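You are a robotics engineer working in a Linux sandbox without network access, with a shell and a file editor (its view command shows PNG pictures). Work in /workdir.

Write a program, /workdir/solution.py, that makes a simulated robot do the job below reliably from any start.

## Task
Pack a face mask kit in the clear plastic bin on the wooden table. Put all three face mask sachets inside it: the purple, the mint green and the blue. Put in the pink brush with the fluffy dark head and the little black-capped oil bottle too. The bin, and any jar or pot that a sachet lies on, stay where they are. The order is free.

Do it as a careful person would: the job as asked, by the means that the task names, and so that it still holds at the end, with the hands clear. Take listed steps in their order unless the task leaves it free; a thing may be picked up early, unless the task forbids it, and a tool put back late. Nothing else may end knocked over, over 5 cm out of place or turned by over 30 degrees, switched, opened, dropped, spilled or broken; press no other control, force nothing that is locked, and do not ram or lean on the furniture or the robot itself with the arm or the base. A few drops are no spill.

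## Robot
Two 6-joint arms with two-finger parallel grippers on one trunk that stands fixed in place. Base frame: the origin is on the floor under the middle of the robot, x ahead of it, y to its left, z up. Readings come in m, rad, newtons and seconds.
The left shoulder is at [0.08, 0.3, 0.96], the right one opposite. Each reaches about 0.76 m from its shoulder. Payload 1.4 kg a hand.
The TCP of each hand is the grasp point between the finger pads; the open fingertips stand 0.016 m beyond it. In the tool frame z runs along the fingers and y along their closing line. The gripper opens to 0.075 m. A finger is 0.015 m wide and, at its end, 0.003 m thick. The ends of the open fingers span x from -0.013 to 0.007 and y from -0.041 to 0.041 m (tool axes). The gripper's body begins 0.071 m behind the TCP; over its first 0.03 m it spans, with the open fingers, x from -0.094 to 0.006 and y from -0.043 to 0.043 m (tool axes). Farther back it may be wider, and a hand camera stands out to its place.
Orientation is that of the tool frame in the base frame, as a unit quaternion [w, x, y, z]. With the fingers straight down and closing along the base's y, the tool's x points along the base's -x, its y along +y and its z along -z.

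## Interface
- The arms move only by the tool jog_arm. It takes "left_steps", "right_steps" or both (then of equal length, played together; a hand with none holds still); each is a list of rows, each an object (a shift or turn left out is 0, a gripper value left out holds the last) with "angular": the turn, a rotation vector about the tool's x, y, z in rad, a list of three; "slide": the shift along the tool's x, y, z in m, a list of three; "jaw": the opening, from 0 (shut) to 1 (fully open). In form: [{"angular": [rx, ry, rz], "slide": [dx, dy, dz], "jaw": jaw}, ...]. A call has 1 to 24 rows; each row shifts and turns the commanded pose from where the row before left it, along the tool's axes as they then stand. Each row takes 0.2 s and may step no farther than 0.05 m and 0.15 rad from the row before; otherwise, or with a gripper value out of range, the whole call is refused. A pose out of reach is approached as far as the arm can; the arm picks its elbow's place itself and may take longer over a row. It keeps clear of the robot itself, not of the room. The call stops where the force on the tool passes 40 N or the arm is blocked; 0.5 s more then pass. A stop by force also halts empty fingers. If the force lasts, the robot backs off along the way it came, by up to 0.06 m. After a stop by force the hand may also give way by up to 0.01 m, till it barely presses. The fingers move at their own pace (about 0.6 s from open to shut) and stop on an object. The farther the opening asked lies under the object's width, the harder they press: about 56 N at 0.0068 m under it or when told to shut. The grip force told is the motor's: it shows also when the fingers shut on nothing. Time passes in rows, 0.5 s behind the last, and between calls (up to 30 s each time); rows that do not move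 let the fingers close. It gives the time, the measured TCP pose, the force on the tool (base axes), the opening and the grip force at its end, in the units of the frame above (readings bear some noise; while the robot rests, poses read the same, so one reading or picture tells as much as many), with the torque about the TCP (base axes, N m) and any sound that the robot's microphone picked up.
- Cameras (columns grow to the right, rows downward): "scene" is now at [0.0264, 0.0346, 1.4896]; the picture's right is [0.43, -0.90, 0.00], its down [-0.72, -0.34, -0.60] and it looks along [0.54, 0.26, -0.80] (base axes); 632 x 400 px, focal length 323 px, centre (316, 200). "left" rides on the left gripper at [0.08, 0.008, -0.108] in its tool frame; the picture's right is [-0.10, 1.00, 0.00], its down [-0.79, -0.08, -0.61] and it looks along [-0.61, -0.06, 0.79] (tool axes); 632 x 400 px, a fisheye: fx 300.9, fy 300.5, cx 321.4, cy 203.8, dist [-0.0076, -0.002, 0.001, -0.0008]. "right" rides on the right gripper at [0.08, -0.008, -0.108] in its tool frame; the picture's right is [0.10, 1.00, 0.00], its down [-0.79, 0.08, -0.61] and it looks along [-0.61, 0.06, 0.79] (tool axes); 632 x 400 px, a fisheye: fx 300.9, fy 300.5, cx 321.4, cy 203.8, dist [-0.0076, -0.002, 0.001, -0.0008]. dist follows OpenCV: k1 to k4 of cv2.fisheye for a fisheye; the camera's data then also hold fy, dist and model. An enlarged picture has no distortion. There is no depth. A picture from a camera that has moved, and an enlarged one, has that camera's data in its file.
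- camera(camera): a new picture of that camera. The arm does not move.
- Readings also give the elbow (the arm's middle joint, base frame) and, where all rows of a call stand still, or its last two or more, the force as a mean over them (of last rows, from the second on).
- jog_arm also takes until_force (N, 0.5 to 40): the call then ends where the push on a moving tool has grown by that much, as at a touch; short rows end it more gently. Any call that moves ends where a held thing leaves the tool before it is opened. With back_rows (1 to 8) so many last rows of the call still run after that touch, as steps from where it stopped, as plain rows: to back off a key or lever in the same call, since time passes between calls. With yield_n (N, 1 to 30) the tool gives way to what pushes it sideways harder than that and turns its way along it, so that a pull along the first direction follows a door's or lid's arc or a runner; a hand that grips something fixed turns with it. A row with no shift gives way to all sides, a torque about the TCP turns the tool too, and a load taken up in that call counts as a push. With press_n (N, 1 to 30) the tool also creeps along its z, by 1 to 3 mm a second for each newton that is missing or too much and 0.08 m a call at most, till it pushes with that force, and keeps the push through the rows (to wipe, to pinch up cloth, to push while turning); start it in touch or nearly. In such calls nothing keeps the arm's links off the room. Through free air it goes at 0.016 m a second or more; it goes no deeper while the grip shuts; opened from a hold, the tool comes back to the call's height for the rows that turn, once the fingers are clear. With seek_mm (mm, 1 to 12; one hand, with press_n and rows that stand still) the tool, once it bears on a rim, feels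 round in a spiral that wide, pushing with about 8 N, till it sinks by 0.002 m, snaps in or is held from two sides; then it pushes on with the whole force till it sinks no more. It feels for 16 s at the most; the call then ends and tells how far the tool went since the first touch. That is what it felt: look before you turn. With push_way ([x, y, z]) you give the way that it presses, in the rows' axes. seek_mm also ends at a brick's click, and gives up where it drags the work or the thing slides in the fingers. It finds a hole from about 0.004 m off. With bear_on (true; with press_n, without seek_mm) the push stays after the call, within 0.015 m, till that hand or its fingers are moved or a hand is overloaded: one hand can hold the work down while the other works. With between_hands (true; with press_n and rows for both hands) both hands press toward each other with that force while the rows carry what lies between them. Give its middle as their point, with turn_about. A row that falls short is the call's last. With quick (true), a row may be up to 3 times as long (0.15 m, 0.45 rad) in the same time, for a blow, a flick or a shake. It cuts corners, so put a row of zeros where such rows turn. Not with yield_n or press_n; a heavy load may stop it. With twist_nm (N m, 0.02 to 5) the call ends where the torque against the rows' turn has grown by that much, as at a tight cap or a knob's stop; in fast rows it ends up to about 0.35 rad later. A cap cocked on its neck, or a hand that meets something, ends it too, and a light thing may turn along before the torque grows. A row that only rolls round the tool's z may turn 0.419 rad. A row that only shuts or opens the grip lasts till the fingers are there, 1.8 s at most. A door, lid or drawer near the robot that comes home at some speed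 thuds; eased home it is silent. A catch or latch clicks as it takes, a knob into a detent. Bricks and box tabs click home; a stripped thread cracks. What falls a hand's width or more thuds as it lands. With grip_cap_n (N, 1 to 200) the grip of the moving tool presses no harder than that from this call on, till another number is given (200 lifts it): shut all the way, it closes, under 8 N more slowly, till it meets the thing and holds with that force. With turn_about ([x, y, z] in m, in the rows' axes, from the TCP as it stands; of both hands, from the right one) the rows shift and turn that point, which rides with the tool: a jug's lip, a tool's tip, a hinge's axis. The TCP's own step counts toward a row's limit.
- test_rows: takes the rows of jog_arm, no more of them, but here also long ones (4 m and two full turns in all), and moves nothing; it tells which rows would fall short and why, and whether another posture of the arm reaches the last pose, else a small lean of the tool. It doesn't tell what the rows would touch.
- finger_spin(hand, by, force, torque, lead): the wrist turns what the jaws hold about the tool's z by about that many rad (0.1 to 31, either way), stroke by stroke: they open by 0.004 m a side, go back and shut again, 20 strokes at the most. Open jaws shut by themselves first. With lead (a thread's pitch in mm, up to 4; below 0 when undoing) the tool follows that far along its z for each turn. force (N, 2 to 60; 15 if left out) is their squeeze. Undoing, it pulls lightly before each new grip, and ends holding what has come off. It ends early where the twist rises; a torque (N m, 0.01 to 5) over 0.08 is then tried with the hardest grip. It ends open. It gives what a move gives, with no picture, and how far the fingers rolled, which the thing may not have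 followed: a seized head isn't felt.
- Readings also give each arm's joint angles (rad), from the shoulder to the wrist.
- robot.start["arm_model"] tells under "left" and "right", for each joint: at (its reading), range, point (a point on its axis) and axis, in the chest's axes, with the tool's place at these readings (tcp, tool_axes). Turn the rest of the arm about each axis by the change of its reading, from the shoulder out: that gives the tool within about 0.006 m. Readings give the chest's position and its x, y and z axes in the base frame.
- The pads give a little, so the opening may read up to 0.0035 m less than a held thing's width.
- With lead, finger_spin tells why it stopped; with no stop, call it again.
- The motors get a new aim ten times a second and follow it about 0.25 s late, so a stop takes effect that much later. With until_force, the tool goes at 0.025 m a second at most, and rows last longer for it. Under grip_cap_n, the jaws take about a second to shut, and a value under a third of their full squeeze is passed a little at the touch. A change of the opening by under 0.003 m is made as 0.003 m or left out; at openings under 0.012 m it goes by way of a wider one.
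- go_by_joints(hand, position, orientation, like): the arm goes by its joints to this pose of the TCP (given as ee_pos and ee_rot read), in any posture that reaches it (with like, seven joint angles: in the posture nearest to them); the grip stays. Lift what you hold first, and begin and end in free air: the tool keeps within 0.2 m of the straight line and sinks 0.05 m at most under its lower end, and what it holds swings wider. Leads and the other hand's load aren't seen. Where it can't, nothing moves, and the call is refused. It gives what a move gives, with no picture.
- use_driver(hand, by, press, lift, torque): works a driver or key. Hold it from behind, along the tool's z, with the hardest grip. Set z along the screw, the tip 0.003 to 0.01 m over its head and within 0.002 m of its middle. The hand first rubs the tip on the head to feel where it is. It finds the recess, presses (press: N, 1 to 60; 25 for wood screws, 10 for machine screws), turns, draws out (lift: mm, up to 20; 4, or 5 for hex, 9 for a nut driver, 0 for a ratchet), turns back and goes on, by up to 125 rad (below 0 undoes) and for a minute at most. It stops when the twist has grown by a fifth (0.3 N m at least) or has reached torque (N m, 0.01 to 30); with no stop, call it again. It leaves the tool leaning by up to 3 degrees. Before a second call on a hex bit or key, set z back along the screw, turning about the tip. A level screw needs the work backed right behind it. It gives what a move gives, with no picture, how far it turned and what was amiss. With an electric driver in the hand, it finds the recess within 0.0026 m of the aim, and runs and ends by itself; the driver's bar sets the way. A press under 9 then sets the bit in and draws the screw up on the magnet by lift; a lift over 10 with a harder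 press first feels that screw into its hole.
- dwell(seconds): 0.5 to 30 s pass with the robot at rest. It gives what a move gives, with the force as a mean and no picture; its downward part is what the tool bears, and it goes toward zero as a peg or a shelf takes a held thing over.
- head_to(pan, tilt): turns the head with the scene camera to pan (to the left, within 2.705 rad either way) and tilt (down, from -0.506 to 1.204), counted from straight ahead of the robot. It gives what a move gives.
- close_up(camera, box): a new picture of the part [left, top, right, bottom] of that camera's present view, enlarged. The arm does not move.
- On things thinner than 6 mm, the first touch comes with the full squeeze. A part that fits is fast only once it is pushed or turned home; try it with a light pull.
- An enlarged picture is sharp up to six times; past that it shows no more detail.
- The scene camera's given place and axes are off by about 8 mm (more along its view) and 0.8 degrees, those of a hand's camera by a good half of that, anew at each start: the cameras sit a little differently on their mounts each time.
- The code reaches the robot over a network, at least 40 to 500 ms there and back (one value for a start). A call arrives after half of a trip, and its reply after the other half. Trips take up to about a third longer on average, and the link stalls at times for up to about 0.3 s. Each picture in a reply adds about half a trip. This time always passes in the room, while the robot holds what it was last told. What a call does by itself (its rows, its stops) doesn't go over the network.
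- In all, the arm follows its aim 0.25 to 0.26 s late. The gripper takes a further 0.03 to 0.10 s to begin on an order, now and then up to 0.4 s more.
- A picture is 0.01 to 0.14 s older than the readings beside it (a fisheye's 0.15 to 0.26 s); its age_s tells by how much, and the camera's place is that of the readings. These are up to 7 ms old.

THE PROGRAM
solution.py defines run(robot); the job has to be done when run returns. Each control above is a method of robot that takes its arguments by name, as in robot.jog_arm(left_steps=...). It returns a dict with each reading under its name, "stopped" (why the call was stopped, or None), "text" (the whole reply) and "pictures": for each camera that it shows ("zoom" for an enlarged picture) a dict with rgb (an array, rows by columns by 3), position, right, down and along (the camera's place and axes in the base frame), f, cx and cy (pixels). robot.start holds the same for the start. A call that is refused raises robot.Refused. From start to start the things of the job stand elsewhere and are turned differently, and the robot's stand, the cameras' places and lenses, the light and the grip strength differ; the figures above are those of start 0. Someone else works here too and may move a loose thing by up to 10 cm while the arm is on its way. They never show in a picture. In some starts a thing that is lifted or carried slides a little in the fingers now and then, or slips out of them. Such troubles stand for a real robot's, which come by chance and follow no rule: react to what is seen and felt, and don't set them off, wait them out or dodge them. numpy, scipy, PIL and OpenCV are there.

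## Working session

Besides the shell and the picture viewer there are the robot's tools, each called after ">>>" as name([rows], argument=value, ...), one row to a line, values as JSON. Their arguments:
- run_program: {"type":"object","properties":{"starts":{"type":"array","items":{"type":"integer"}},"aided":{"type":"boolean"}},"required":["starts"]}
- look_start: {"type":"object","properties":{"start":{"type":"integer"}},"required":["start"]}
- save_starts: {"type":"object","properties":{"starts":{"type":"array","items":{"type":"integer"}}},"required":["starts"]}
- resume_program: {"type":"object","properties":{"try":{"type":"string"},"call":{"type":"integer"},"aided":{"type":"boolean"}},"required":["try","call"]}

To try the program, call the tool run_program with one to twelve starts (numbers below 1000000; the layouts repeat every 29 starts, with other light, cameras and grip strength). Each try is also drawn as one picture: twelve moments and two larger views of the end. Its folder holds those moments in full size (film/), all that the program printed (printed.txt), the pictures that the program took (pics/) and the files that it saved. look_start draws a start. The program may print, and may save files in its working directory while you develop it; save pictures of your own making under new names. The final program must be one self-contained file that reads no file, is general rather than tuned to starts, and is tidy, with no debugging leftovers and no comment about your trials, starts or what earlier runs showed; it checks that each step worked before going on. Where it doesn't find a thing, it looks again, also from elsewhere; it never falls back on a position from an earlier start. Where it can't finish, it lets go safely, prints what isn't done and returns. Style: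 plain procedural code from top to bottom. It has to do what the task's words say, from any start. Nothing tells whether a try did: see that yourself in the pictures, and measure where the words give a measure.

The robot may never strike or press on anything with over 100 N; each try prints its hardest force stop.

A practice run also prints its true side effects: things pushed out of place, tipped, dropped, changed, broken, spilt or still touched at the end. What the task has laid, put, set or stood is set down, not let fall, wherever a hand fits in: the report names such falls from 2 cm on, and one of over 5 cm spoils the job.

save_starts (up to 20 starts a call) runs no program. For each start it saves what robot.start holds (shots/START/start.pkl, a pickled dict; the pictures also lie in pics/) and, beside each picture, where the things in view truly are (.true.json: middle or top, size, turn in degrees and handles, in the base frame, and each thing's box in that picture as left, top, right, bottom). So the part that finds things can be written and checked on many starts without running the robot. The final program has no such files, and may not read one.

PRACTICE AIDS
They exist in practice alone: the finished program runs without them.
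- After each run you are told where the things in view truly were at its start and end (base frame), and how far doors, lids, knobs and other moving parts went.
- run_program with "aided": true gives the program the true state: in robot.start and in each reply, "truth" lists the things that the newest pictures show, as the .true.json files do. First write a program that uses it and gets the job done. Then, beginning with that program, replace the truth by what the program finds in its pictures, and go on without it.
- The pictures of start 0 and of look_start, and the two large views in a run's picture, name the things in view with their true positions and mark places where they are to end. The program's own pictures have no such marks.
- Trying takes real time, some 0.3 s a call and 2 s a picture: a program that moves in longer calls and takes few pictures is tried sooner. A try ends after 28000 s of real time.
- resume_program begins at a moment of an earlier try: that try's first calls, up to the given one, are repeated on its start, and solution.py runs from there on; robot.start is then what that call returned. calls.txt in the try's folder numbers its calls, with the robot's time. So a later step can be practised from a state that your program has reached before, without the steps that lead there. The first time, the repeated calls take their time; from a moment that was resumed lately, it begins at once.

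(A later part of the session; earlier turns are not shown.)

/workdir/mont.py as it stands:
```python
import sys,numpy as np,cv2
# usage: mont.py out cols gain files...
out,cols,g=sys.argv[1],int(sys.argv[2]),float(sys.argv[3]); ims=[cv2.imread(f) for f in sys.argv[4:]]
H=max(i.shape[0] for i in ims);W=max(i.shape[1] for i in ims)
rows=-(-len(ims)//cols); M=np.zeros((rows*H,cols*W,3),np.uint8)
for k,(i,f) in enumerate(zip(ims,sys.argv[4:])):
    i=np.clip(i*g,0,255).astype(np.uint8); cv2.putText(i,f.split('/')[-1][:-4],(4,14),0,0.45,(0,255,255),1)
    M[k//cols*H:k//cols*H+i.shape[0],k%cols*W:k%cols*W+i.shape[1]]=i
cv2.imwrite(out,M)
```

```bash
cd /workdir && python3 tr3.py 016_start9 150 | head -30;  echo == 10; python3 tr3.py 016_start10 148 | head -40; echo == 12; python3 tr3.py 016_start12 76 150; echo == 15;  python3 tr3.py 016_start15 140 182
```

```text
150 sachet>straight  tcp(-42,-13,59) g2.0 | sac(8,-2,26) top70 sac(6,1,7) top9 sac(8,0,3) top5
151 settle>straight  tcp(-46,-13,54) g2.0 | sac(6,-2,24) top66 sac(5,1,7) top9 sac(6,1,3) top5
152 un>pack_sachet>set_gap>jog tcp(-45,-14,54) g16.0 | sac(9,-1,23) top59 sac(5,1,7) top9 sac(5,0,3) top5
153 sachet>straight  tcp(-55,-13,101) g16.0 | sac(6,-2,11) top14 sac(5,1,7) top9 sac(5,0,3) top5
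207 ack_solid>swing  tcp(-32,23,185) g30.9 | sac(6,-2,11) top14 sac(5,1,7) top9 sac(5,0,3) top5 bot(-34,21,189) t2
208 settle>straight  tcp(-33,28,172) g30.9 | sac(6,-2,11) top14 sac(5,1,7) top9 sac(5,0,3) top5 bot(-35,25,177) t1
211 _solid>straight  tcp(-32,27,73) g30.9 | sac(6,-2,11) top14 sac(5,1,7) top9 sac(5,0,3) top5 bot(-34,26,77) t1
212 _solid>straight  tcp(-32,26,53) g30.9 | sac(6,-1,11) top14 sac(5,1,7) top10 sac(5,0,3) top7 bot(-34,26,58) t1
213 settle>straight  tcp(-32,27,48) g30.9 | sac(6,-1,11) top14 sac(5,1,7) top10 sac(5,0,3) top7 bot(-35,27,52) t1
214 run>pack_solid>set_gap>jog tcp(-33,27,46) g46.0 | sac(7,-2,11) top16 sac(6,1,7) top10 sac(5,0,3) top10 bot(-37,27,51) t6
215 _solid>straight  tcp(-31,27,174) g46.0 | sac(13,1,23) top60 sac(14,0,22) top57 sac(14,0,14) top32 bot(-79,-9,16) t90
216 park>swing       | sac(-5,2,21) top45 sac(-4,2,20) top46 sac(-4,2,20) top46 bot(-79,-9,16) t90
217 run>measure_bin>zoom | sac(-4,3,21) top45 sac(-3,3,21) top46 sac(-4,3,21) top46 bot(-79,-9,16) t90
== 10
148 sachet>straight  tcp(54,16,100) g16.0 | sac(-7,2,11) top13 sac(-6,-3,7) top9 sac(-5,-2,3) top5
168 ack_solid>swing  tcp(0,21,162) g12.9 | sac(-7,2,11) top13 sac(-6,-3,7) top9 sac(-5,-2,3) top5  br(4,18,157) t17
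169 settle>straight  tcp(-2,25,154) g12.9 | sac(-7,2,11) top13 sac(-6,-3,7) top9 sac(-5,-2,3) top5  br(2,21,149) t17
170 un>pack_solid>hand_picture tcp(-2,25,154) g12.9 | sac(-7,2,11) top13 sac(-6,-3,7) top9 sac(-5,-2,3) top5  br(3,22,149) t17
172 _solid>straight  tcp(-4,28,61) g12.9 | sac(-7,2,11) top13 sac(-6,-3,7) top9 sac(-5,-2,3) top5  br(-0,27,56) t18
173 settle>straight  tcp(-1,25,53) g12.9 | sac(-7,2,11) top13 sac(-6,-3,7) top9 sac(-5,-2,3) top5  br(3,25,48) t17
174 _solid>straight  tcp(-1,25,31) g12.9 | sac(-7,2,12) top18 sac(-7,-2,7) top12 sac(-6,-1,3) top10  br(3,25,27) t17
175 run>pack_solid>set_gap>jog tcp(-2,27,31) g28.1 | sac(-8,2,11) top14 sac(-8,-2,7) top10 sac(-8,-2,3) top9  br(6,23,26) t18
176 _solid>straight  tcp(1,21,135) g28.1 | sac(-4,3,11) top14 sac(-5,-4,7) top10 sac(-5,-4,3) top8  br(10,34,25) t32
177 park>swing       | sac(-3,4,11) top15 sac(-5,-5,7) top11 sac(-4,-5,4) top12  br(10,42,24) t73
178 run>measure_bin>zoom | sac(-4,3,11) top15 sac(-5,-4,7) top11 sac(-3,-4,4) top12  br(9,43,25) t75
179 run>pack_solid>set_gap>jog | sac(-3,4,11) top15 sac(-5,-4,7) top11 sac(-3,-4,3) top11  br(10,46,22) t94
180 ack_solid>swing  | sac(-3,4,11) top15 sac(-5,-4,7) top11 sac(-3,-4,3) top11  br(10,46,23) t93
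181 un>pack_solid>hand_picture | sac(-3,3,11) top14 sac(-5,-4,7) top11 sac(-3,-4,3) top11  br(10,46,22) t93
183 _solid>straight  | sac(-3,4,11) top15 sac(-5,-4,7) top11 sac(-3,-4,3) top11  br(10,46,23) t92
184 settle>straight  | sac(-3,4,11) top16 sac(-5,-5,7) top14 sac(-3,-4,3) top12  br(10,46,23) t93
185 settle>straight  | sac(-3,4,11) top16 sac(-5,-5,7) top13 sac(-3,-4,3) top11  br(9,46,22) t93
186 settle>straight  | sac(-3,3,11) top16 sac(-5,-5,7) top12 sac(-4,-3,3) top12  br(9,45,22) t90
187 un>pack_solid>hand_picture | sac(-3,4,11) top15 sac(-5,-5,7) top12 sac(-4,-3,3) top11  br(10,46,22) t94
189 _solid>straight  | sac(-3,4,11) top15 sac(-6,-5,7) top11 sac(-4,-3,3) top11  br(10,44,24) t74
190 settle>straight  | sac(-3,4,11) top16 sac(-6,-5,7) top12 sac(-4,-3,3) top11  br(10,38,26) t46
191 run>pack_solid>shut>jog | sac(-3,3,11) top16 sac(-6,-5,7) top13 sac(-4,-3,3) top11  br(8,35,27) t32
192 _solid>straight  | sac(-3,3,11) top15 sac(-6,-5,7) top12 sac(-4,-3,3) top11  br(9,38,26) t39
193 un>pack_solid>hand_picture | sac(-4,3,11) top15 sac(-6,-5,7) top13 sac(-4,-3,3) top11  br(10,46,23) t77
195 ack_solid>swing  tcp(33,-19,186) g30.8 | sac(-3,4,11) top14 sac(-6,-5,7) top11 sac(-5,-3,3) top10  br(9,45,25) t54 bot(39,-18,186) t3
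196 settle>straight  tcp(34,-26,178) g30.8 | sac(-4,3,11) top15 sac(-6,-5,7) top12 sac(-5,-3,3) top10  br(9,45,24) t56 bot(39,-24,179) t2
197 settle>straight  tcp(34,-26,173) g30.8 | sac(-3,4,11) top14 sac(-6,-5,7) top12 sac(-5,-3,3) top10  br(9,45,24) t57 bot(39,-24,173) t2
198 un>pack_solid>hand_picture tcp(34,-26,172) g30.8 | sac(-3,4,11) top15 sac(-6,-5,7) top12 sac(-5,-3,3) top10  br(9,46,24) t58 bot(39,-24,173) t2
200 _solid>straight  tcp(32,-26,75) g30.8 | sac(-4,3,11) top14 sac(-6,-5,7) top10 sac(-4,-3,3) top10  br(9,44,26) t41 bot(37,-25,76) t2
201 _solid>straight  tcp(36,-24,51) g30.8 | sac(-4,3,11) top14 sac(-6,-5,7) top10 sac(-4,-3,3) top10  br(9,38,27) t21 bot(40,-25,53) t2
202 settle>straight  tcp(34,-25,49) g30.8 | sac(-4,3,11) top14 sac(-6,-5,7) top10 sac(-4,-3,3) top10  br(9,39,27) t19 bot(38,-25,50) t2
203 run>pack_solid>set_gap>jog tcp(34,-26,50) g46.0 | sac(-4,2,11) top15 sac(-5,-4,7) top11 sac(-5,-2,3) top11  br(9,37,27) t19 bot(36,-44,47) t28
204 _solid>straight  tcp(33,-25,167) g46.0 | sac(-4,1,11) top15 sac(-5,-3,7) top10 sac(-5,-2,3) top11  br(9,36,27) t17 bot(39,-43,47) t27
205 park>swing       | sac(-10,3,15) top37 sac(-11,-2,10) top26 sac(-11,-1,7) top17  br(9,49,27) t92 bot(79,-13,17) t98
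206 run>measure_bin>zoom | sac(-10,3,15) top38 sac(-11,-2,10) top26 sac(-11,-1,7) top18  br(9,49,24) t87 bot(79,-13,16) t96
== 12
78 ck_sachet>swing  tcp(8,22,249) g1.8 | sac(-8,16,189) top263
79 settle>straight  tcp(7,22,242) g1.8 | sac(-9,15,183) top257
82 sachet>straight  tcp(7,19,189) g1.8 | sac(-9,13,130) top204
83 sachet>straight  tcp(-19,2,135) g1.8 | sac(-39,2,76) top149
86 sachet>straight  tcp(48,0,46) g1.8 | sac(1,-2,18) top62
87 un>pack_sachet>set_gap>jog tcp(49,0,46) g15.8 | sac(-4,-1,17) top57
88 sachet>straight  tcp(52,1,93) g15.8 | sac(-6,-3,3) top4
104 ck_sachet>swing  tcp(17,7,253) g1.8 | sac(-9,9,192) top265 sac(-6,-3,3) top4
105 settle>straight  tcp(14,8,244) g1.8 | sac(-13,11,183) top255 sac(-6,-3,3) top4
108 sachet>straight  tcp(13,7,182) g1.8 | sac(-13,10,122) top194 sac(-6,-3,3) top4
109 sachet>straight  tcp(-21,-12,141) g1.8 | sac(-44,2,80) top152 sac(-6,-3,3) top4
112 sachet>straight  tcp(48,-17,53) g1.8 | sac(2,-3,23) top68 sac(-8,-2,3) top4
113 settle>straight  tcp(48,-14,50) g1.8 | sac(1,-2,21) top64 sac(-8,-2,3) top4
114 un>pack_sachet>set_gap>jog tcp(48,-13,47) g15.8 | sac(-4,-1,20) top57 sac(-8,-2,3) top4
115 sachet>straight  tcp(53,-12,96) g15.8 | sac(-8,-0,6) top8 sac(-8,-2,3) top4
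132 ck_sachet>swing  tcp(-25,-9,254) g2.2 | sac(4,1,190) top265 sac(-8,-0,6) top8 sac(-8,-2,3) top4
133 settle>straight  tcp(-20,-6,241) g2.2 | sac(10,6,177) top252 sac(-8,-0,6) top8 sac(-8,-2,3) top4
134 n>pack_sachet>hand_picture tcp(-19,-6,241) g2.2 | sac(10,7,177) top252 sac(-8,-0,6) top8 sac(-8,-2,3) top4
136 sachet>straight  tcp(-18,-6,173) g2.2 | sac(11,8,107) top181 sac(-8,-0,6) top8 sac(-8,-2,3) top4
137 sachet>straight  tcp(23,-31,157) g2.2 | sac(46,2,83) top156 sac(-8,-0,6) top8 sac(-8,-2,3) top4
138 n>pack_sachet>hand_picture tcp(23,-30,155) g2.2 | sac(46,-2,89) top164 sac(-8,-0,6) top8 sac(-8,-2,3) top4
140 sachet>straight  tcp(-40,-28,64) g2.2 | sac(11,2,28) top73 sac(-9,-0,6) top8 sac(-9,-2,3) top4
141 settle>straight  tcp(-42,-30,63) g2.2 | sac(8,0,27) top73 sac(-9,-0,6) top8 sac(-9,-2,3) top4
142 un>pack_sachet>set_gap>jog tcp(-42,-29,59) g15.8 | sac(14,1,23) top61 sac(-9,-0,6) top8 sac(-9,-2,3) top4
143 sachet>straight  tcp(-44,-31,140) g15.8 | sac(10,0,10) top12 sac(-9,-0,6) top8 sac(-9,-2,3) top4
== 15
141 sachet>straight  tcp(-21,7,176) g1.9 | sac(11,-14,111) top185 sac(8,0,7) top10 sac(-10,0,3) top4
142 sachet>straight  tcp(16,32,151) g1.9 | sac(37,-1,86) top160 sac(8,0,7) top10 sac(-10,0,3) top4
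143 n>pack_sachet>hand_picture tcp(16,32,151) g1.9 | sac(37,-1,86) top161 sac(8,0,7) top10 sac(-10,0,3) top4
145 sachet>straight  tcp(-44,29,43) g1.9 | sac(8,-5,20) top54 sac(8,0,7) top10 sac(-10,0,3) top4
146 settle>straight  tcp(-47,31,56) g1.9 | sac(2,-3,25) top67 sac(8,0,7) top10 sac(-10,0,3) top4
147 un>pack_sachet>set_gap>jog tcp(-47,31,56) g15.8 | sac(9,-3,24) top62 sac(8,0,7) top10 sac(-10,0,3) top4
148 sachet>straight  tcp(-50,30,124) g15.8 | sac(8,1,11) top15 sac(7,0,7) top10 sac(-10,0,3) top4
168 ack_solid>swing  tcp(-3,22,148) g15.0 | sac(8,1,11) top15 sac(7,0,7) top10 sac(-10,0,3) top4  br(7,22,147) t15
169 settle>straight  tcp(-1,24,157) g15.0 | sac(8,1,11) top15 sac(7,0,7) top10 sac(-10,0,3) top4  br(8,24,154) t16
170 settle>straight  tcp(-1,23,157) g15.0 | sac(8,1,11) top15 sac(7,0,7) top10 sac(-10,0,3) top4  br(9,23,156) t16
171 settle>straight  tcp(-0,24,156) g15.0 | sac(8,1,11) top15 sac(7,0,7) top10 sac(-10,0,3) top4  br(8,25,155) t16
172 un>pack_solid>hand_picture tcp(-0,24,156) g15.0 | sac(8,1,11) top15 sac(7,0,7) top10 sac(-10,0,3) top4  br(8,24,155) t16
174 _solid>straight  tcp(0,25,60) g15.0 | sac(8,1,11) top15 sac(7,0,7) top10 sac(-10,0,3) top4  br(10,27,58) t17
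175 settle>straight  tcp(1,22,50) g15.0 | sac(8,1,11) top15 sac(7,0,7) top10 sac(-10,0,3) top4  br(10,24,50) t16
176 settle>straight  tcp(1,22,51) g15.0 | sac(8,1,11) top15 sac(7,0,7) top10 sac(-10,0,3) top4  br(10,25,49) t16
177 settle>straight  tcp(-0,21,50) g15.0 | sac(8,1,11) top15 sac(7,0,7) top10 sac(-10,0,3) top4  br(11,23,49) t15
178 _solid>straight  tcp(-1,28,37) g15.0 | sac(8,1,11) top14 sac(7,0,7) top10 sac(-10,0,3) top4  br(9,30,36) t17
179 settle>straight  tcp(-0,26,28) g15.0 | sac(7,2,15) top32 sac(7,1,10) top19 sac(-10,0,6) top17  br(9,28,28) t17
180 run>pack_solid>set_gap>jog tcp(1,31,33) g28.0 | sac(5,3,21) top52 sac(5,1,16) top37 sac(-10,0,15) top37  br(8,34,43) t12
181 _solid>straight  tcp(0,17,133) g28.2 | sac(-2,-2,16) top39 sac(-2,-3,13) top25 sac(-17,-4,14) top28  br(-4,32,37) t40
182 park>swing       | sac(17,-0,17) top38 sac(16,-0,14) top31 sac(5,-0,16) top32  br(-17,33,42) t25
```

```bash
cd /workdir && for s in 2 3 4 5 7 9 10 11 12 15 19; do echo == $s; grep -E "held (brush|bottle)|plan_solid" runs/016_start$s/log.txt | sed 's/tcp \[[^]]*\]//' | cut -c1-170; done
cat > t12.py <<'E'
import pickle,sys,glob,json,numpy as np,cv2
# montage of hand pictures by call stack
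def pics(run):
    T0,L,St=pickle.load(open(f'runs/{run}/log.pkl','rb'))
    fs=sorted(f for f in glob.glob(f'runs/{run}/pics/*.png') if '/000_' not in f)
    cs=[(n,k,st) for n,k,st,r in L if k in('camera','close_up')]
    assert len(fs)==len(cs),(len(fs),len(cs))
    return {n:(f,st) for f,(n,k,st) in zip(fs,cs)}
if __name__=='__main__':
    print(' '.join(pics(a.split(':')[0])[int(a.split(':')[1])][0] for a in sys.argv[1:]))
E
python3 mont.py m.png 3 1.8 $(python3 t12.py 016_start2:154 016_start5:154 016_start9:161 016_start19:158 016_start7:184 016_start11:164 016_start12:178 016_start19:194 016_start8:13 016_start3:155 016_start3:168 016_start3:173)
```

```text
== 2
#150 plan_solid ['brush'] (0.9927, left, (-0.2618, -1))
#162 plan_solid ['brush'] (0.9927, left, (-0.2618, -1))
#174 plan_solid ['brush'] (0.9927, left, (-0.2618, -1))
#186 plan_solid ['bottle'] (0.3927, right, (0.2618, 1))
#198 held bottle [-0.0023  0.     -0.0036]  gap 0.0311 rel [-0.0073  0.0018 -0.0002] [0.366, -0.204, 0.957] (-90.0, 1)
#203 held bottle [-0.0023  0.     -0.0036]  gap 0.0311 rel [-0.0003 -0.0073 -0.0014] [0.393, -0.064, 0.977] (-4.0, 1)
#208 held bottle [-0.0023  0.     -0.0036]  gap 0.0311 rel [-0.0024 -0.0091 -0.002 ] [0.395, -0.062, 0.854] (-4.0, 2)
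== 3
#151 plan_solid ['brush'] (0.9927, left, (-0.2618, -1))
#167 held brush [0.0022 0.     0.0074]  gap 0.013 rel [0.009  0.0027 0.0011] [0.461, 0.382, 0.924] (123.0, 2)
#171 held brush [0.0022 0.     0.0074]  gap 0.013 rel [ 0.0103  0.0022 -0.0002] [0.562, 0.179, 0.956] (110.0, 18)
#175 held brush [0.0022 0.     0.0074]  gap 0.013 rel [ 0.0094  0.0036 -0.0007] [0.563, 0.179, 0.832] (111.0, 18)
#179 plan_solid ['bottle'] (0.7854, left, (0.5236, 1))
#190 held bottle [-0.0009 -0.     -0.0022]  gap 0.031 rel [-0.001   0.0027 -0.0001] [0.468, -0.017, 0.957] (-90.0, 1)
#194 held bottle [-0.0009 -0.     -0.0022]  gap 0.031 rel [ 0.0003  0.0005 -0.0017] [0.515, 0.153, 0.978] (-71.0, 0)
#200 held bottle [-0.0009 -0.     -0.0022]  gap 0.031 rel [-0.002   0.0005 -0.0021] [0.516, 0.154, 0.855] (-71.0, 1)
== 4
#155 plan_solid ['brush'] (2.01, left, (0.2618, 1))
#166 held brush [ 0.0022 -0.      0.0074]  gap 0.0137 rel [0.0123 0.0011 0.0001] [0.382, 0.261, 0.929] (76.0, 21)
#171 held brush [ 0.0022 -0.      0.0074]  gap 0.0137 rel [-0.0014 -0.0007  0.001 ] [0.558, 0.022, 0.955] (-103.0, 11)
#179 held brush [ 0.0022 -0.      0.0074]  gap 0.0137 rel [-0.0038 -0.0006  0.0009] [0.559, 0.02, 0.832] (-103.0, 11)
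#184 plan_solid ['bottle'] (0.7854, left, (0.5236, 1))
#196 held bottle [-0.0012 -0.     -0.0042]  gap 0.0311 rel [-0.0046 -0.0076 -0.0006] [0.369, -0.149, 0.961] (-90.0, 1)
#200 held bottle [-0.0012 -0.     -0.0042]  gap 0.0311 rel [ 0.0002 -0.01   -0.0045] [0.508, 0.024, 0.98] (-43.0, 1)
#208 held bottle [-0.0012 -0.     -0.0042]  gap 0.0311 rel [-0.0008 -0.0095 -0.0048] [0.512, 0.024, 0.858] (-43.0, 2)
== 5
#150 plan_solid ['brush'] (1.641, left, (-0.5236, -1))
#162 plan_solid ['brush'] (1.644, left, (-0.5236, -1))
#174 plan_solid ['brush'] (1.643, left, (-0.5236, -1))
#186 plan_solid ['bottle'] (0.7967, left, (0.5236, 1))
#197 held bottle [-0.0006 -0.     -0.0009]  gap 0.0312 rel [ 0.0023  0.0097 -0.0004] [0.418, -0.006, 0.946] (-90.0, 2)
#201 held bottle [-0.0006 -0.     -0.0009]  gap 0.0312 rel [-0.0008  0.0096 -0.0028] [0.547, 0.17, 0.982] (-64.0, 1)
#209 held bottle [-0.0006 -0.     -0.0009]  gap 0.0312 rel [-0.0037  0.0112 -0.0004] [0.549, 0.174, 0.854] (-64.0, 0)
== 7
#151 plan_solid ['brush'] (0.6553, left, (0, 1))
#166 held brush [-0.0006  0.      0.006 ]  gap 0.0141 rel [ 0.0075 -0.0072  0.0015] [0.361, 0.464, 0.938] (-85.0, 1)
#170 held brush [-0.0006  0.      0.006 ]  gap 0.0141 rel [0.0121 0.0043 0.0028] [0.385, 0.127, 0.952] (16.0, 2)
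#175 held brush [-0.0006  0.      0.006 ]  gap 0.0141 rel [0.0115 0.0033 0.0025] [0.385, 0.126, 0.829] (16.0, 2)
#179 plan_solid ['bottle'] (0.1949, left, (0, 1))
#192 plan_solid ['bottle'] (0.1953, left, (0, 1))
#205 plan_solid ['bottle'] (0.1945, left, (0, 1))
== 9
#157 plan_solid ['brush'] (1.64, left, (0.5236, 1))
#169 plan_solid ['brush'] (1.64, left, (0.5236, 1))
#181 plan_solid ['brush'] (1.64, left, (0.5236, 1))
#193 plan_solid ['bottle'] (0.9017, left, (0.5236, 1))
#204 held bottle [-0.0011 -0.     -0.0036]  gap 0.0309 rel [ 0.0046  0.0051 -0.0044] [0.418, 0.04, 0.954] (-89.0, 3)
#208 held bottle [-0.0011 -0.     -0.0036]  gap 0.0309 rel [ 0.001   0.0084 -0.006 ] [0.575, 0.251, 0.98] (-55.0, 1)
#213 held bottle [-0.0011 -0.     -0.0036]  gap 0.0309 rel [-0.0006  0.0104 -0.0045] [0.576, 0.253, 0.855] (-54.0, 1)
== 10
#151 plan_solid ['brush'] (0.9927, left, (-0.2618, -1))
#165 held brush [0.0022 0.     0.008 ]  gap 0.0129 rel [ 0.0136 -0.0013 -0.0003] [0.442, 0.348, 0.924] (101.0, 0)
#169 held brush [0.0022 0.     0.008 ]  gap 0.0129 rel [ 0.0078  0.0122 -0.0011] [0.489, 0.01, 0.952] (-151.0, 17)
#174 held brush [0.0022 0.     0.008 ]  gap 0.0129 rel [ 0.0077  0.0088 -0.0006] [0.49, 0.007, 0.83] (-152.0, 17)
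#178 plan_solid ['bottle'] (0.9017, right, (0.5236, 1))
#192 held bottle [-0.0023  0.     -0.0022]  gap 0.0308 rel [ 0.0116  0.0049 -0.0076] [0.424, -0.151, 0.953] (-90.0, 2)
#197 held bottle [-0.0023  0.     -0.0022]  gap 0.0308 rel [-0.0014  0.0103  0.0003] [0.435, 0.033, 0.976] (-1.0, 2)
#202 held bottle [-0.0023  0.     -0.0022]  gap 0.0308 rel [-0.0032  0.0092  0.0008] [0.436, 0.034, 0.853] (-1.0, 2)
== 11
#151 plan_solid ['brush'] (inf, None, None)
#154 plan_solid ['brush'] (inf, None, None)
#157 plan_solid ['brush'] (inf, None, None)
#160 plan_solid ['bottle'] (0.7854, left, (0.5236, 1))
#171 plan_solid ['bottle'] (0.7854, left, (0.5236, 1))
#182 held bottle [-0.0011 -0.     -0.0007]  gap 0.0311 rel [ 0.0067 -0.0019 -0.0025] [0.467, 0.015, 0.943] (-90.0, 2)
#186 held bottle [-0.0011 -0.     -0.0007]  gap 0.0311 rel [ 0.0057 -0.0033 -0.0031] [0.491, 0.209, 0.98] (-94.0, 0)
#191 held bottle [-0.0011 -0.     -0.0007]  gap 0.0311 rel [ 0.0029 -0.0016 -0.0021] [0.495, 0.211, 0.856] (-94.0, 0)
== 12
#146 plan_solid ['brush'] (0.9927, left, (0.2618, 1))
#157 held brush [0.0018 0.     0.0074]  gap 0.0137 rel [-0.0049  0.0031  0.0038] [0.399, 0.32, 0.929] (-6.0, 1)
#161 held brush [0.0018 0.     0.0074]  gap 0.0137 rel [0.0101 0.0117 0.0037] [0.528, 0.055, 0.955] (-88.0, 18)
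#169 held brush [0.0018 0.     0.0074]  gap 0.0137 rel [0.0086 0.0117 0.0042] [0.53, 0.052, 0.829] (-89.0, 19)
#174 plan_solid ['bottle'] (0.8904, right, (0.5236, 1))
#185 plan_solid ['bottle'] (0.8904, right, (0.5236, 1))
#196 plan_solid ['bottle'] (0.8904, right, (0.5236, 1))
== 15
#151 plan_solid ['brush'] (0.9927, left, (0.2618, 1))
#165 held brush [0.0019 0.     0.008 ]  gap 0.015 rel [ 0.0118  0.0017 -0.0003] [0.446, 0.524, 0.925] (-2.0, 2)
#171 held brush [0.0019 0.     0.008 ]  gap 0.015 rel [ 0.0068 -0.0005 -0.0002] [0.552, 0.183, 0.958] (81.0, 16)
#179 held brush [0.0019 0.     0.008 ]  gap 0.015 rel [ 0.0069 -0.0019 -0.0009] [0.555, 0.182, 0.831] (81.0, 17)
#183 plan_solid ['bottle'] (0.4054, left, (0.2618, 1))
#197 held bottle [-0.0025  0.     -0.0053]  gap 0.0302 rel [ 0.0025  0.0008 -0.0045] [0.417, -0.024, 0.966] (-90.0, 0)
#201 held bottle [-0.0025  0.     -0.0053]  gap 0.0302 rel [ 0.0025 -0.0003 -0.0052] [0.497, 0.198, 0.979] (-55.0, 0)
#206 held bottle [-0.0025  0.     -0.0053]  gap 0.0302 rel [-0.0004  0.0002 -0.0058] [0.501, 0.2, 0.857] (-55.0, 0)
== 19
#154 plan_solid ['brush'] (1.7, left, (-0.733, -1))
#166 plan_solid ['brush'] (1.7, left, (-0.733, -1))
#178 plan_solid ['brush'] (1.7, left, (-0.733, -1))
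#190 plan_solid ['bottle'] (1.263, right, (0.733, 1))
#201 plan_solid ['bottle'] (1.263, right, (0.733, 1))
#212 plan_solid ['bottle'] (1.263, right, (0.733, 1))Traceback (most recent call last):
  File "/workdir/t12.py", line 10, in <module>
    print(' '.join(pics(a.split(':')[0])[int(a.split(':')[1])][0] for a in sys.argv[1:]))
          ~~~~~~~~^^^^^^^^^^^^^^^^^^^^^^^^^^^^^^^^^^^^^^^^^^^^^^^^^^^^^^^^^^^^^^^^^^^^^^
  File "/workdir/t12.py", line 10, in <genexpr>
    print(' '.join(pics(a.split(':')[0])[int(a.split(':')[1])][0] for a in sys.argv[1:]))
                   ~~~~~~~~~~~~~~~~~~~~~^^^^^^^^^^^^^^^^^^^^^^
KeyError: 168
Traceback (most recent call last):
  File "/workdir/mont.py", line 4, in <module>
    H=max(i.shape[0] for i in ims);W=max(i.shape[1] for i in ims)
ValueError: max() iterable argument is empty
```

```bash
cd /workdir && ls && wc -l src/*.py && cat src/10_head.py src/20_geom.py src/30_move.py
```

```text
__pycache__
build.sh
cal.pkl
dev
ends.py
exp.sh
m.png
m0.png
m1.png
m2.png
mont.py
pics
runs
shots
solution.py
src
start0
summ.py
t.py
t10.py
t11.py
t12.py
t2.py
t3.py
t4.py
t5.py
t6.py
t7.py
t8.py
t9.py
tr.py
tr2.py
tr3.py
   45 src/10_head.py
  201 src/20_geom.py
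  105 src/30_move.py
  481 src/40_see.py
   89 src/50_plan.py
   67 src/60_solids.py
  177 src/70_job.py
 1165 total
"""Pack three face mask sachets, a brush and an oil bottle into the clear bin.

The head camera and both arms are first calibrated on the sachets, whose size is known.
Each sachet is pinched by an overhanging end and draped onto the bin's floor; the brush
is laid on the sachets and the bottle is stood beside it.
"""
import itertools

import cv2
import numpy as np
from scipy.optimize import least_squares, minimize
from scipy.spatial.transform import Rotation

# The things of the job (m).
TABLE = 0.8
SACHET_HALF = (0.079, 0.0575)
SACHET_THICK = 0.005
SACHET_HEIGHTS = (0.856, 0.898)          # lying on a jar, on the pot
SUPPORT_RADIUS = 0.037
BIN_RIM = (0.1012, 0.0718, 0.023)        # half length, half width, corner radius
BIN_FOOT = (0.0942, 0.0638, 0.016)
BIN_TOP = 0.875
BIN_FLOOR = 0.803
BRUSH_HALF = 0.0865
BOTTLE_RADIUS = 0.016
BOTTLE_HEIGHT = 0.083

# The arms (m, rad).
SIDE = {"left": 1.0, "right": -1.0}
LIMITS = np.array([[-2.583, 3.019], [-1.536, 2.059], [0.42, 3.054],
                   [-1.536, 1.536], [0.035, 3.107], [-2.059, 2.059]])
UPPER_ARM, FOREARM, ELBOW_BEND, WRIST, TOOL_Z, TOOL_X = 0.2639, 0.2523, 0.2404, 0.074, 0.1663, 0.0439
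PARK = {"left": np.array([-1.3, -0.3, 2.0, 0.6, 1.57, 0.0]),
        "right": np.array([-0.5, -0.3, 2.0, 0.6, 1.57, 0.0])}
FULL_GAP = 0.075
UP = np.array([0.0, 0.0, 1.0])

# What is known of the robot and the table while the job runs.
S = {}


class Failed(Exception):
    """A step did not work."""


# ---------------------------------------------------------------- geometry

def rot(vector):
    return Rotation.from_rotvec(vector).as_matrix()


def rotvec(matrix):
    return Rotation.from_matrix(matrix).as_rotvec()


def heading(yaw):
    return np.stack([np.cos(yaw), np.sin(yaw), 0.0 * np.asarray(yaw)], -1)


def frame(yaw, pitch=0.0):
    """Axes (ahead, left, up) of a direction that dips by pitch."""
    ahead = heading(yaw) * np.cos(pitch) - UP * np.sin(pitch)
    left = heading(yaw + np.pi / 2)
    return np.column_stack([ahead, left, heading(yaw) * np.sin(pitch) + UP * np.cos(pitch)])


def placed(points, x, y, yaw, z):
    """Points of a flat shape, laid at a place on a level plane."""
    c, s = np.cos(yaw), np.sin(yaw)
    u, v = points[..., 0], points[..., 1]
    return np.stack([x + c * u - s * v, y + s * u + c * v, z + 0.0 * u], -1)


def local(points, x, y, yaw):
    c, s = np.cos(yaw), np.sin(yaw)
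    u, v = points[..., 0] - x, points[..., 1] - y
    return c * u + s * v, c * v - s * u


def outline(half_x, half_y, corner, step=0.005):
    """Points on the straight sides of a rounded rectangle, and their outward normals."""
    points, normals = [], []
    for k, (c, s) in enumerate([(1, 0), (0, 1), (-1, 0), (0, -1)]):
        out, along = (half_y, half_x - corner) if k % 2 else (half_x, half_y - corner)
        t = np.linspace(-along, along, int(2 * along / step) + 1)
        points.append(np.column_stack([out * c - t * s, out * s + t * c]))
        normals.append(np.tile([float(c), float(s)], (len(t), 1)))
    return np.vstack(points), np.vstack(normals)


def rect_distance(u, v, half_x, half_y, corner):
    a, b = np.abs(u) - half_x + corner, np.abs(v) - half_y + corner
    return np.hypot(np.maximum(a, 0), np.maximum(b, 0)) + np.minimum(np.maximum(a, b), 0) - corner


def prism_distance(side, height):
    return np.hypot(np.maximum(side, 0), np.maximum(height, 0)) + np.minimum(np.maximum(side, height), 0)


def segment_distance(points, a, b):
    t = np.clip(((points - a) * (b - a)).sum(-1) / ((b - a) ** 2).sum(-1), 0, 1)
    return np.linalg.norm(points - a - t[..., None] * (b - a), axis=-1)


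# ---------------------------------------------------------------- kinematics

def shoulder(hand):
    return np.array([0.06, 0.3 * SIDE[hand], 0.96])


def chain(hand, q):
    """TCP, tool axes, elbow, wrist and the wrist's yaw axis at joint angles q."""
    side, q = SIDE[hand], np.asarray(q, float)
    out, across = heading(-side * q[..., 0]), heading(np.pi / 2 - side * q[..., 0])

    def link(angle):
        return np.sin(angle)[..., None] * out + np.cos(angle)[..., None] * UP

    elbow = shoulder(hand) + 0.02 * out + UPPER_ARM * link(q[..., 1])
    wrist = elbow + FOREARM * link(q[..., 1] + q[..., 2] - ELBOW_BEND)
    dip = q[..., 1] + q[..., 2] + q[..., 3]
    yaw, roll = (side * (q[..., 4] - np.pi / 2))[..., None], (-side * q[..., 5])[..., None]
    axis = link(dip + np.pi / 2)
    z = np.cos(yaw) * link(dip) + np.sin(yaw) * across
    x = np.cos(roll) * axis + np.sin(roll) * np.cross(z, axis)
    tcp = wrist + WRIST * link(dip) + TOOL_Z * z + TOOL_X * x
    return tcp, np.stack([x, np.cross(z, x), z], -1), elbow, wrist, axis


def true_pose(hand, q):
    """Where the tool really is when the joints read q."""
    fix = S["arm_fix"][hand]
    tcp, axes = chain(hand, q + fix[:6])[:2]
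    return tcp + fix[6:9], axes


def solve(hand, tcp, axes):
    """Joint readings that put the tool really at a pose, and their least distance from a limit."""
    side, fix = SIDE[hand], S["arm_fix"][hand]
    x, z = axes[..., 0], axes[..., 2]
    w = tcp - fix[6:9] - TOOL_Z * z - TOOL_X * x - shoulder(hand)
    turn = np.arctan2(w[..., 1], w[..., 0])
    out, across = heading(turn), heading(turn + np.pi / 2)
    dip = np.arctan2((z * out).sum(-1), z[..., 2])
    r = np.hypot(w[..., 0], w[..., 1]) - 0.02 - WRIST * np.sin(dip)
    h = w[..., 2] - WRIST * np.cos(dip)
    stretch = (r * r + h * h - UPPER_ARM ** 2 - FOREARM ** 2) / (2 * UPPER_ARM * FOREARM)
    bend = np.arccos(np.clip(stretch, -1, 1))
    lift = np.arctan2(r, h) - np.arctan2(FOREARM * np.sin(bend), UPPER_ARM + FOREARM * np.cos(bend))
    pitch = (dip - lift - bend - ELBOW_BEND + np.pi) % (2 * np.pi) - np.pi
    axis = np.cos(dip)[..., None] * out - np.sin(dip)[..., None] * UP
    roll = np.arctan2((np.cross(axis, x) * z).sum(-1), (axis * x).sum(-1))
    yaw = np.arcsin(np.clip((z * across).sum(-1), -1, 1))
    q = np.stack([-side * turn, lift, bend + ELBOW_BEND, pitch, np.pi / 2 + side * yaw, -side * roll], -1) - fix[:6]
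    margin = np.minimum(q - LIMITS[:, 0], LIMITS[:, 1] - q).min(-1)
    return q, np.minimum(margin, np.where(np.abs(stretch) > 1, -1.0, 9.0))


# ---------------------------------------------------------------- clearance

def hand_spheres(gap):
    """The gripper as spheres (x, y, z, radius) in the tool frame."""
    depth = [-0.068, -0.056, -0.047, -0.037, -0.017, 0.0, 0.014]
    width = [-0.098, -0.098, -0.07, -0.054, -0.033, -0.018, -0.008]
    thick = [0.028, 0.028, 0.024, 0.019, 0.008, 0.005, 0.003]
    spheres = []
    for z in np.linspace(-0.066, 0.014, 11):
        far = np.interp(z, depth, width)
        for x, s in itertools.product(np.linspace(far, 0.007, int((0.007 - far) / 0.02) + 2), (1, -1)):
            spheres.append([x, s * (gap / 2 + np.interp(z, depth, thick)), z, 0.0])
    for x, y in itertools.product(np.linspace(-0.088, -0.007, 6), (-0.036, 0.0, 0.036)):
        spheres.append([x, y, -0.084, 0.014])
    spheres += [[-0.045, 0, z, 0.032] for z in (-0.11, -0.13, -0.15, -0.17)]
    spheres += [[x, 0, -0.13, 0.009] for x in (0.0, 0.02, 0.04, 0.06)]
    return np.array(spheres + [[-0.09, 0, -0.108, 0.016], [0.08, 0, -0.122, 0.023]])


def obstacle_distance(points, skip=()):
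    """Distance of points from the table and the things on it."""
    z = points[..., 2]
    distance = z - TABLE
    for name, thing in S["things"].items():
        if name in skip:
            continue
        if name == "bin":
            u, v = local(points, *thing)
            taper = 0.1 * np.clip(BIN_TOP - z, 0, None)
            d = prism_distance(np.abs(rect_distance(u, v, *BIN_RIM) + taper) - 0.002, z - BIN_TOP)
        elif name == "brush" or name == "bottle":
            d = np.min([segment_distance(points, a, b) - r for a, b, r in capsules(name, thing)], 0)
        elif name.endswith("support"):
            side = np.hypot(points[..., 0] - thing[0], points[..., 1] - thing[1]) - SUPPORT_RADIUS
            d = prism_distance(side, z - thing[2])
        else:
            side = rect_distance(*local(points, *thing[:3]), *SACHET_HALF, 0.003)
            d = prism_distance(side, np.abs(z - thing[3]) - 0.003)
        distance = np.minimum(distance, d)
    return distance


def capsules(name, thing):
    """The brush or the bottle, given by its middle and its axis, as capsules."""
    middle, axis = thing
    if name == "brush":
        return [(middle - 0.08 * axis, middle + 0.04 * axis, 0.008),
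                (middle + 0.05 * axis, middle + 0.072 * axis, 0.017)]
    return [(middle - 0.028 * axis, middle + 0.028 * axis, BOTTLE_RADIUS)]


def clearance(hand, q, gap, skip=(), tips_free=False):
    """Least distance of the arm from the things, the table and itself, for each row of q."""
    fix = S["arm_fix"][hand]
    tcp, axes, elbow, wrist, axis = chain(hand, q + fix[:6])
    spheres = hand_spheres(gap)
    if tips_free:
        spheres = spheres[spheres[:, 2] < -0.005]
    points = tcp[..., None, :] + np.einsum("...ij,kj->...ki", axes, spheres[:, :3])
    knuckle = tcp - TOOL_Z * axes[..., 2] - TOOL_X * axes[..., 0]
    links = np.stack([knuckle - 0.04 * axis, (knuckle + wrist) / 2, wrist, (2 * wrist + elbow) / 3], -2)
    radii = np.r_[spheres[:, 3], 0.038, 0.04, 0.048, 0.042]
    room = (obstacle_distance(np.concatenate([points, links], -2) + fix[6:9], skip) - radii).min(-1)
    foot = shoulder(hand)
    own = np.minimum(segment_distance(points[..., -12:, :], foot, elbow[..., None, :]) - 0.05,
                     segment_distance(points[..., -12:, :], foot, foot - 0.12 * UP) - 0.07)
    return np.minimum(room, (own - spheres[-12:, 3]).min(-1))


def rate(hand, tcp, axes, gap, skip=(), tips_free=False):
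    """For candidate paths (one a row): their least clearance and least joint margin."""
    q, margin = solve(hand, tcp, axes)
    margin = margin.min(1)
    margin[np.abs(np.diff(q, axis=1)).max((1, 2), initial=0) > 1.2] = -1
    room = np.full(len(q), -1.0)
    good = np.flatnonzero(margin > 0.02)
    for part in np.array_split(good, len(good) // 100 + 1):
        if len(part):
            room[part] = clearance(hand, q[part], gap, skip, tips_free).min(1)
    return room, margin


def tightness(room, margin):
    """The cost of a small clearance or joint margin."""
    cost = 3 * np.clip(1 - room / 0.014, 0, None) ** 2 + 1.5 * np.clip(1 - margin / 0.2, 0, None) ** 2
    return np.where((room > 0.002) & (margin > 0.02), cost, np.inf)


# ---------------------------------------------------------------- moving

def joints(hand):
    return np.delete(S["reading"][hand + "_joint angles"], 2)


def tool(hand):
    return true_pose(hand, joints(hand))


def gap_of(hand):
    return S["reading"][hand + "_finger_gap"]


def jog(hand, rows, **options):
    """Play rows on one arm; raises Failed where the robot stops them."""
    for i in range(0, len(rows), 24):
        try:
            S["reading"] = S["robot"].jog_arm(**{hand + "_steps": rows[i:i + 24]}, **options)
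        except S["robot"].Refused as refusal:
            raise Failed(f"a move was refused: {refusal}")
        if S["reading"]["stopped"]:
            raise Failed(S["reading"]["stopped"])


def set_gap(hand, gap):
    jog(hand, [{"jaw": float(np.clip(gap / FULL_GAP, 0, 1))}])


def follow(hand, q, speed, **options):
    """Move along a dense list of joint readings, easing in and out."""
    tcp, axes = chain(hand, q)[:2]
    shift = np.linalg.norm(np.diff(tcp, axis=0), axis=1)
    turn = np.linalg.norm(rotvec(axes[:-1].transpose(0, 2, 1) @ axes[1:]), axis=1)
    length = np.r_[0, np.cumsum(np.maximum(shift / (0.2 * speed), turn / 0.125) + 1e-9)]
    pace = np.ones(int(np.ceil(length[-1])))
    if len(pace) > 3:
        pace = np.r_[0.3, 0.7, pace[2:], 0.7, 0.3]
    marks = np.r_[0, np.cumsum(pace)] * length[-1] / pace.sum()
    tcp, axes = chain(hand, np.column_stack([np.interp(marks, length, joint) for joint in q.T]))[:2]
    jog(hand, [{"slide": (a.T @ (p1 - p0)).tolist(), "angular": rotvec(a.T @ b).tolist()}
               for p0, p1, a, b in zip(tcp, tcp[1:], axes, axes[1:])], **options)


def straight(hand, tcps, axes, speed=0.1, **options):
    """Move the tool on straight lines through true poses."""
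    poses = [tool(hand)] + list(zip(np.reshape(tcps, (-1, 3)), np.reshape(axes, (-1, 3, 3))))
    t = np.linspace(0, 1, 21)[1:, None]
    path = [joints(hand)[None]]
    for (p0, a), (p1, b) in zip(poses, poses[1:]):
        path.append(solve(hand, p0 + t * (p1 - p0), a @ rot(t * rotvec(a.T @ b)))[0])
    path = np.clip(np.vstack(path), LIMITS[:, 0] - 0.02, LIMITS[:, 1] + 0.02)
    if np.abs(np.diff(path, axis=0)).max() > 0.4:
        raise Failed("no straight way there")
    follow(hand, path, speed, **options)


def settle(hand, tcp, axes, within=0.002):
    """Take out what the soft joints have left between the tool and its aim."""
    for _ in range(3):
        at, turned = tool(hand)
        if np.linalg.norm(at - tcp) < within and np.linalg.norm(rotvec(turned.T @ axes)) < 0.02:
            break
        straight(hand, tcp, axes)


def load_points(tcp, axes, load):
    """Points of a carried thing in the room; a sachet's free part droops."""
    if load["name"] not in TINTS:
        return tcp[:, None] + np.einsum("nij,kj->nki", axes, load["points"])
    skew, sign, offset = load["grip"]
    held = axes @ pinch_axes(skew, sign).T
    along, across, face = held[..., 0], held[..., 1], held[..., 2]
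    droop = DROOP * np.arctan2(-face[:, 2], -along[:, 2])
    angle = droop[:, None, None] * (1 - (1 - (np.arange(8) + 0.5) / 8) ** 3)[:, None]
    line = np.cumsum(np.cos(angle) * along[:, None] + np.sin(angle) * face[:, None], 1) * FREE_LENGTH / 8
    return np.concatenate([tcp[:, None] + line + (v - offset) * across[:, None]
                           for v in np.linspace(-SACHET_HALF[1], SACHET_HALF[1], 5)], 1)


def swing(hand, goal, load=None, room=0.03):
    """Go to joint readings on an arc that is high enough to clear everything."""
    start = joints(hand)
    t = np.linspace(0, 1, 41)[:, None]
    gap = gap_of(hand)
    best = (-np.inf, None)
    for rise in np.arange(0, 0.9, 0.06):
        bump = rise * np.minimum(1, 2 * np.sin(np.pi * t)) * np.array([0, 1, 0, 0, 0, 0])
        path = start + (goal - start) * t - bump
        free = clearance(hand, path, gap)
        if load:
            free = np.minimum(free, obstacle_distance(load_points(*true_pose(hand, path), load)).min(1))
        wanted = np.minimum(np.minimum(free[0] + 0.15 * t[:, 0], free[-1] + 0.15 * (1 - t[:, 0])), room)
        best = max(best, ((free - wanted).min() - 0.002 * rise, path), key=lambda option: option[0])
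        if best[0] > -0.004:
            break
    follow(hand, best[1], 0.13 if load else 0.22)


def park(hand):
    """Fold the arm to its side, out of the head camera's way."""
    if np.abs(joints(hand) - PARK[hand]).max() > 0.1:
        swing(hand, PARK[hand])
```

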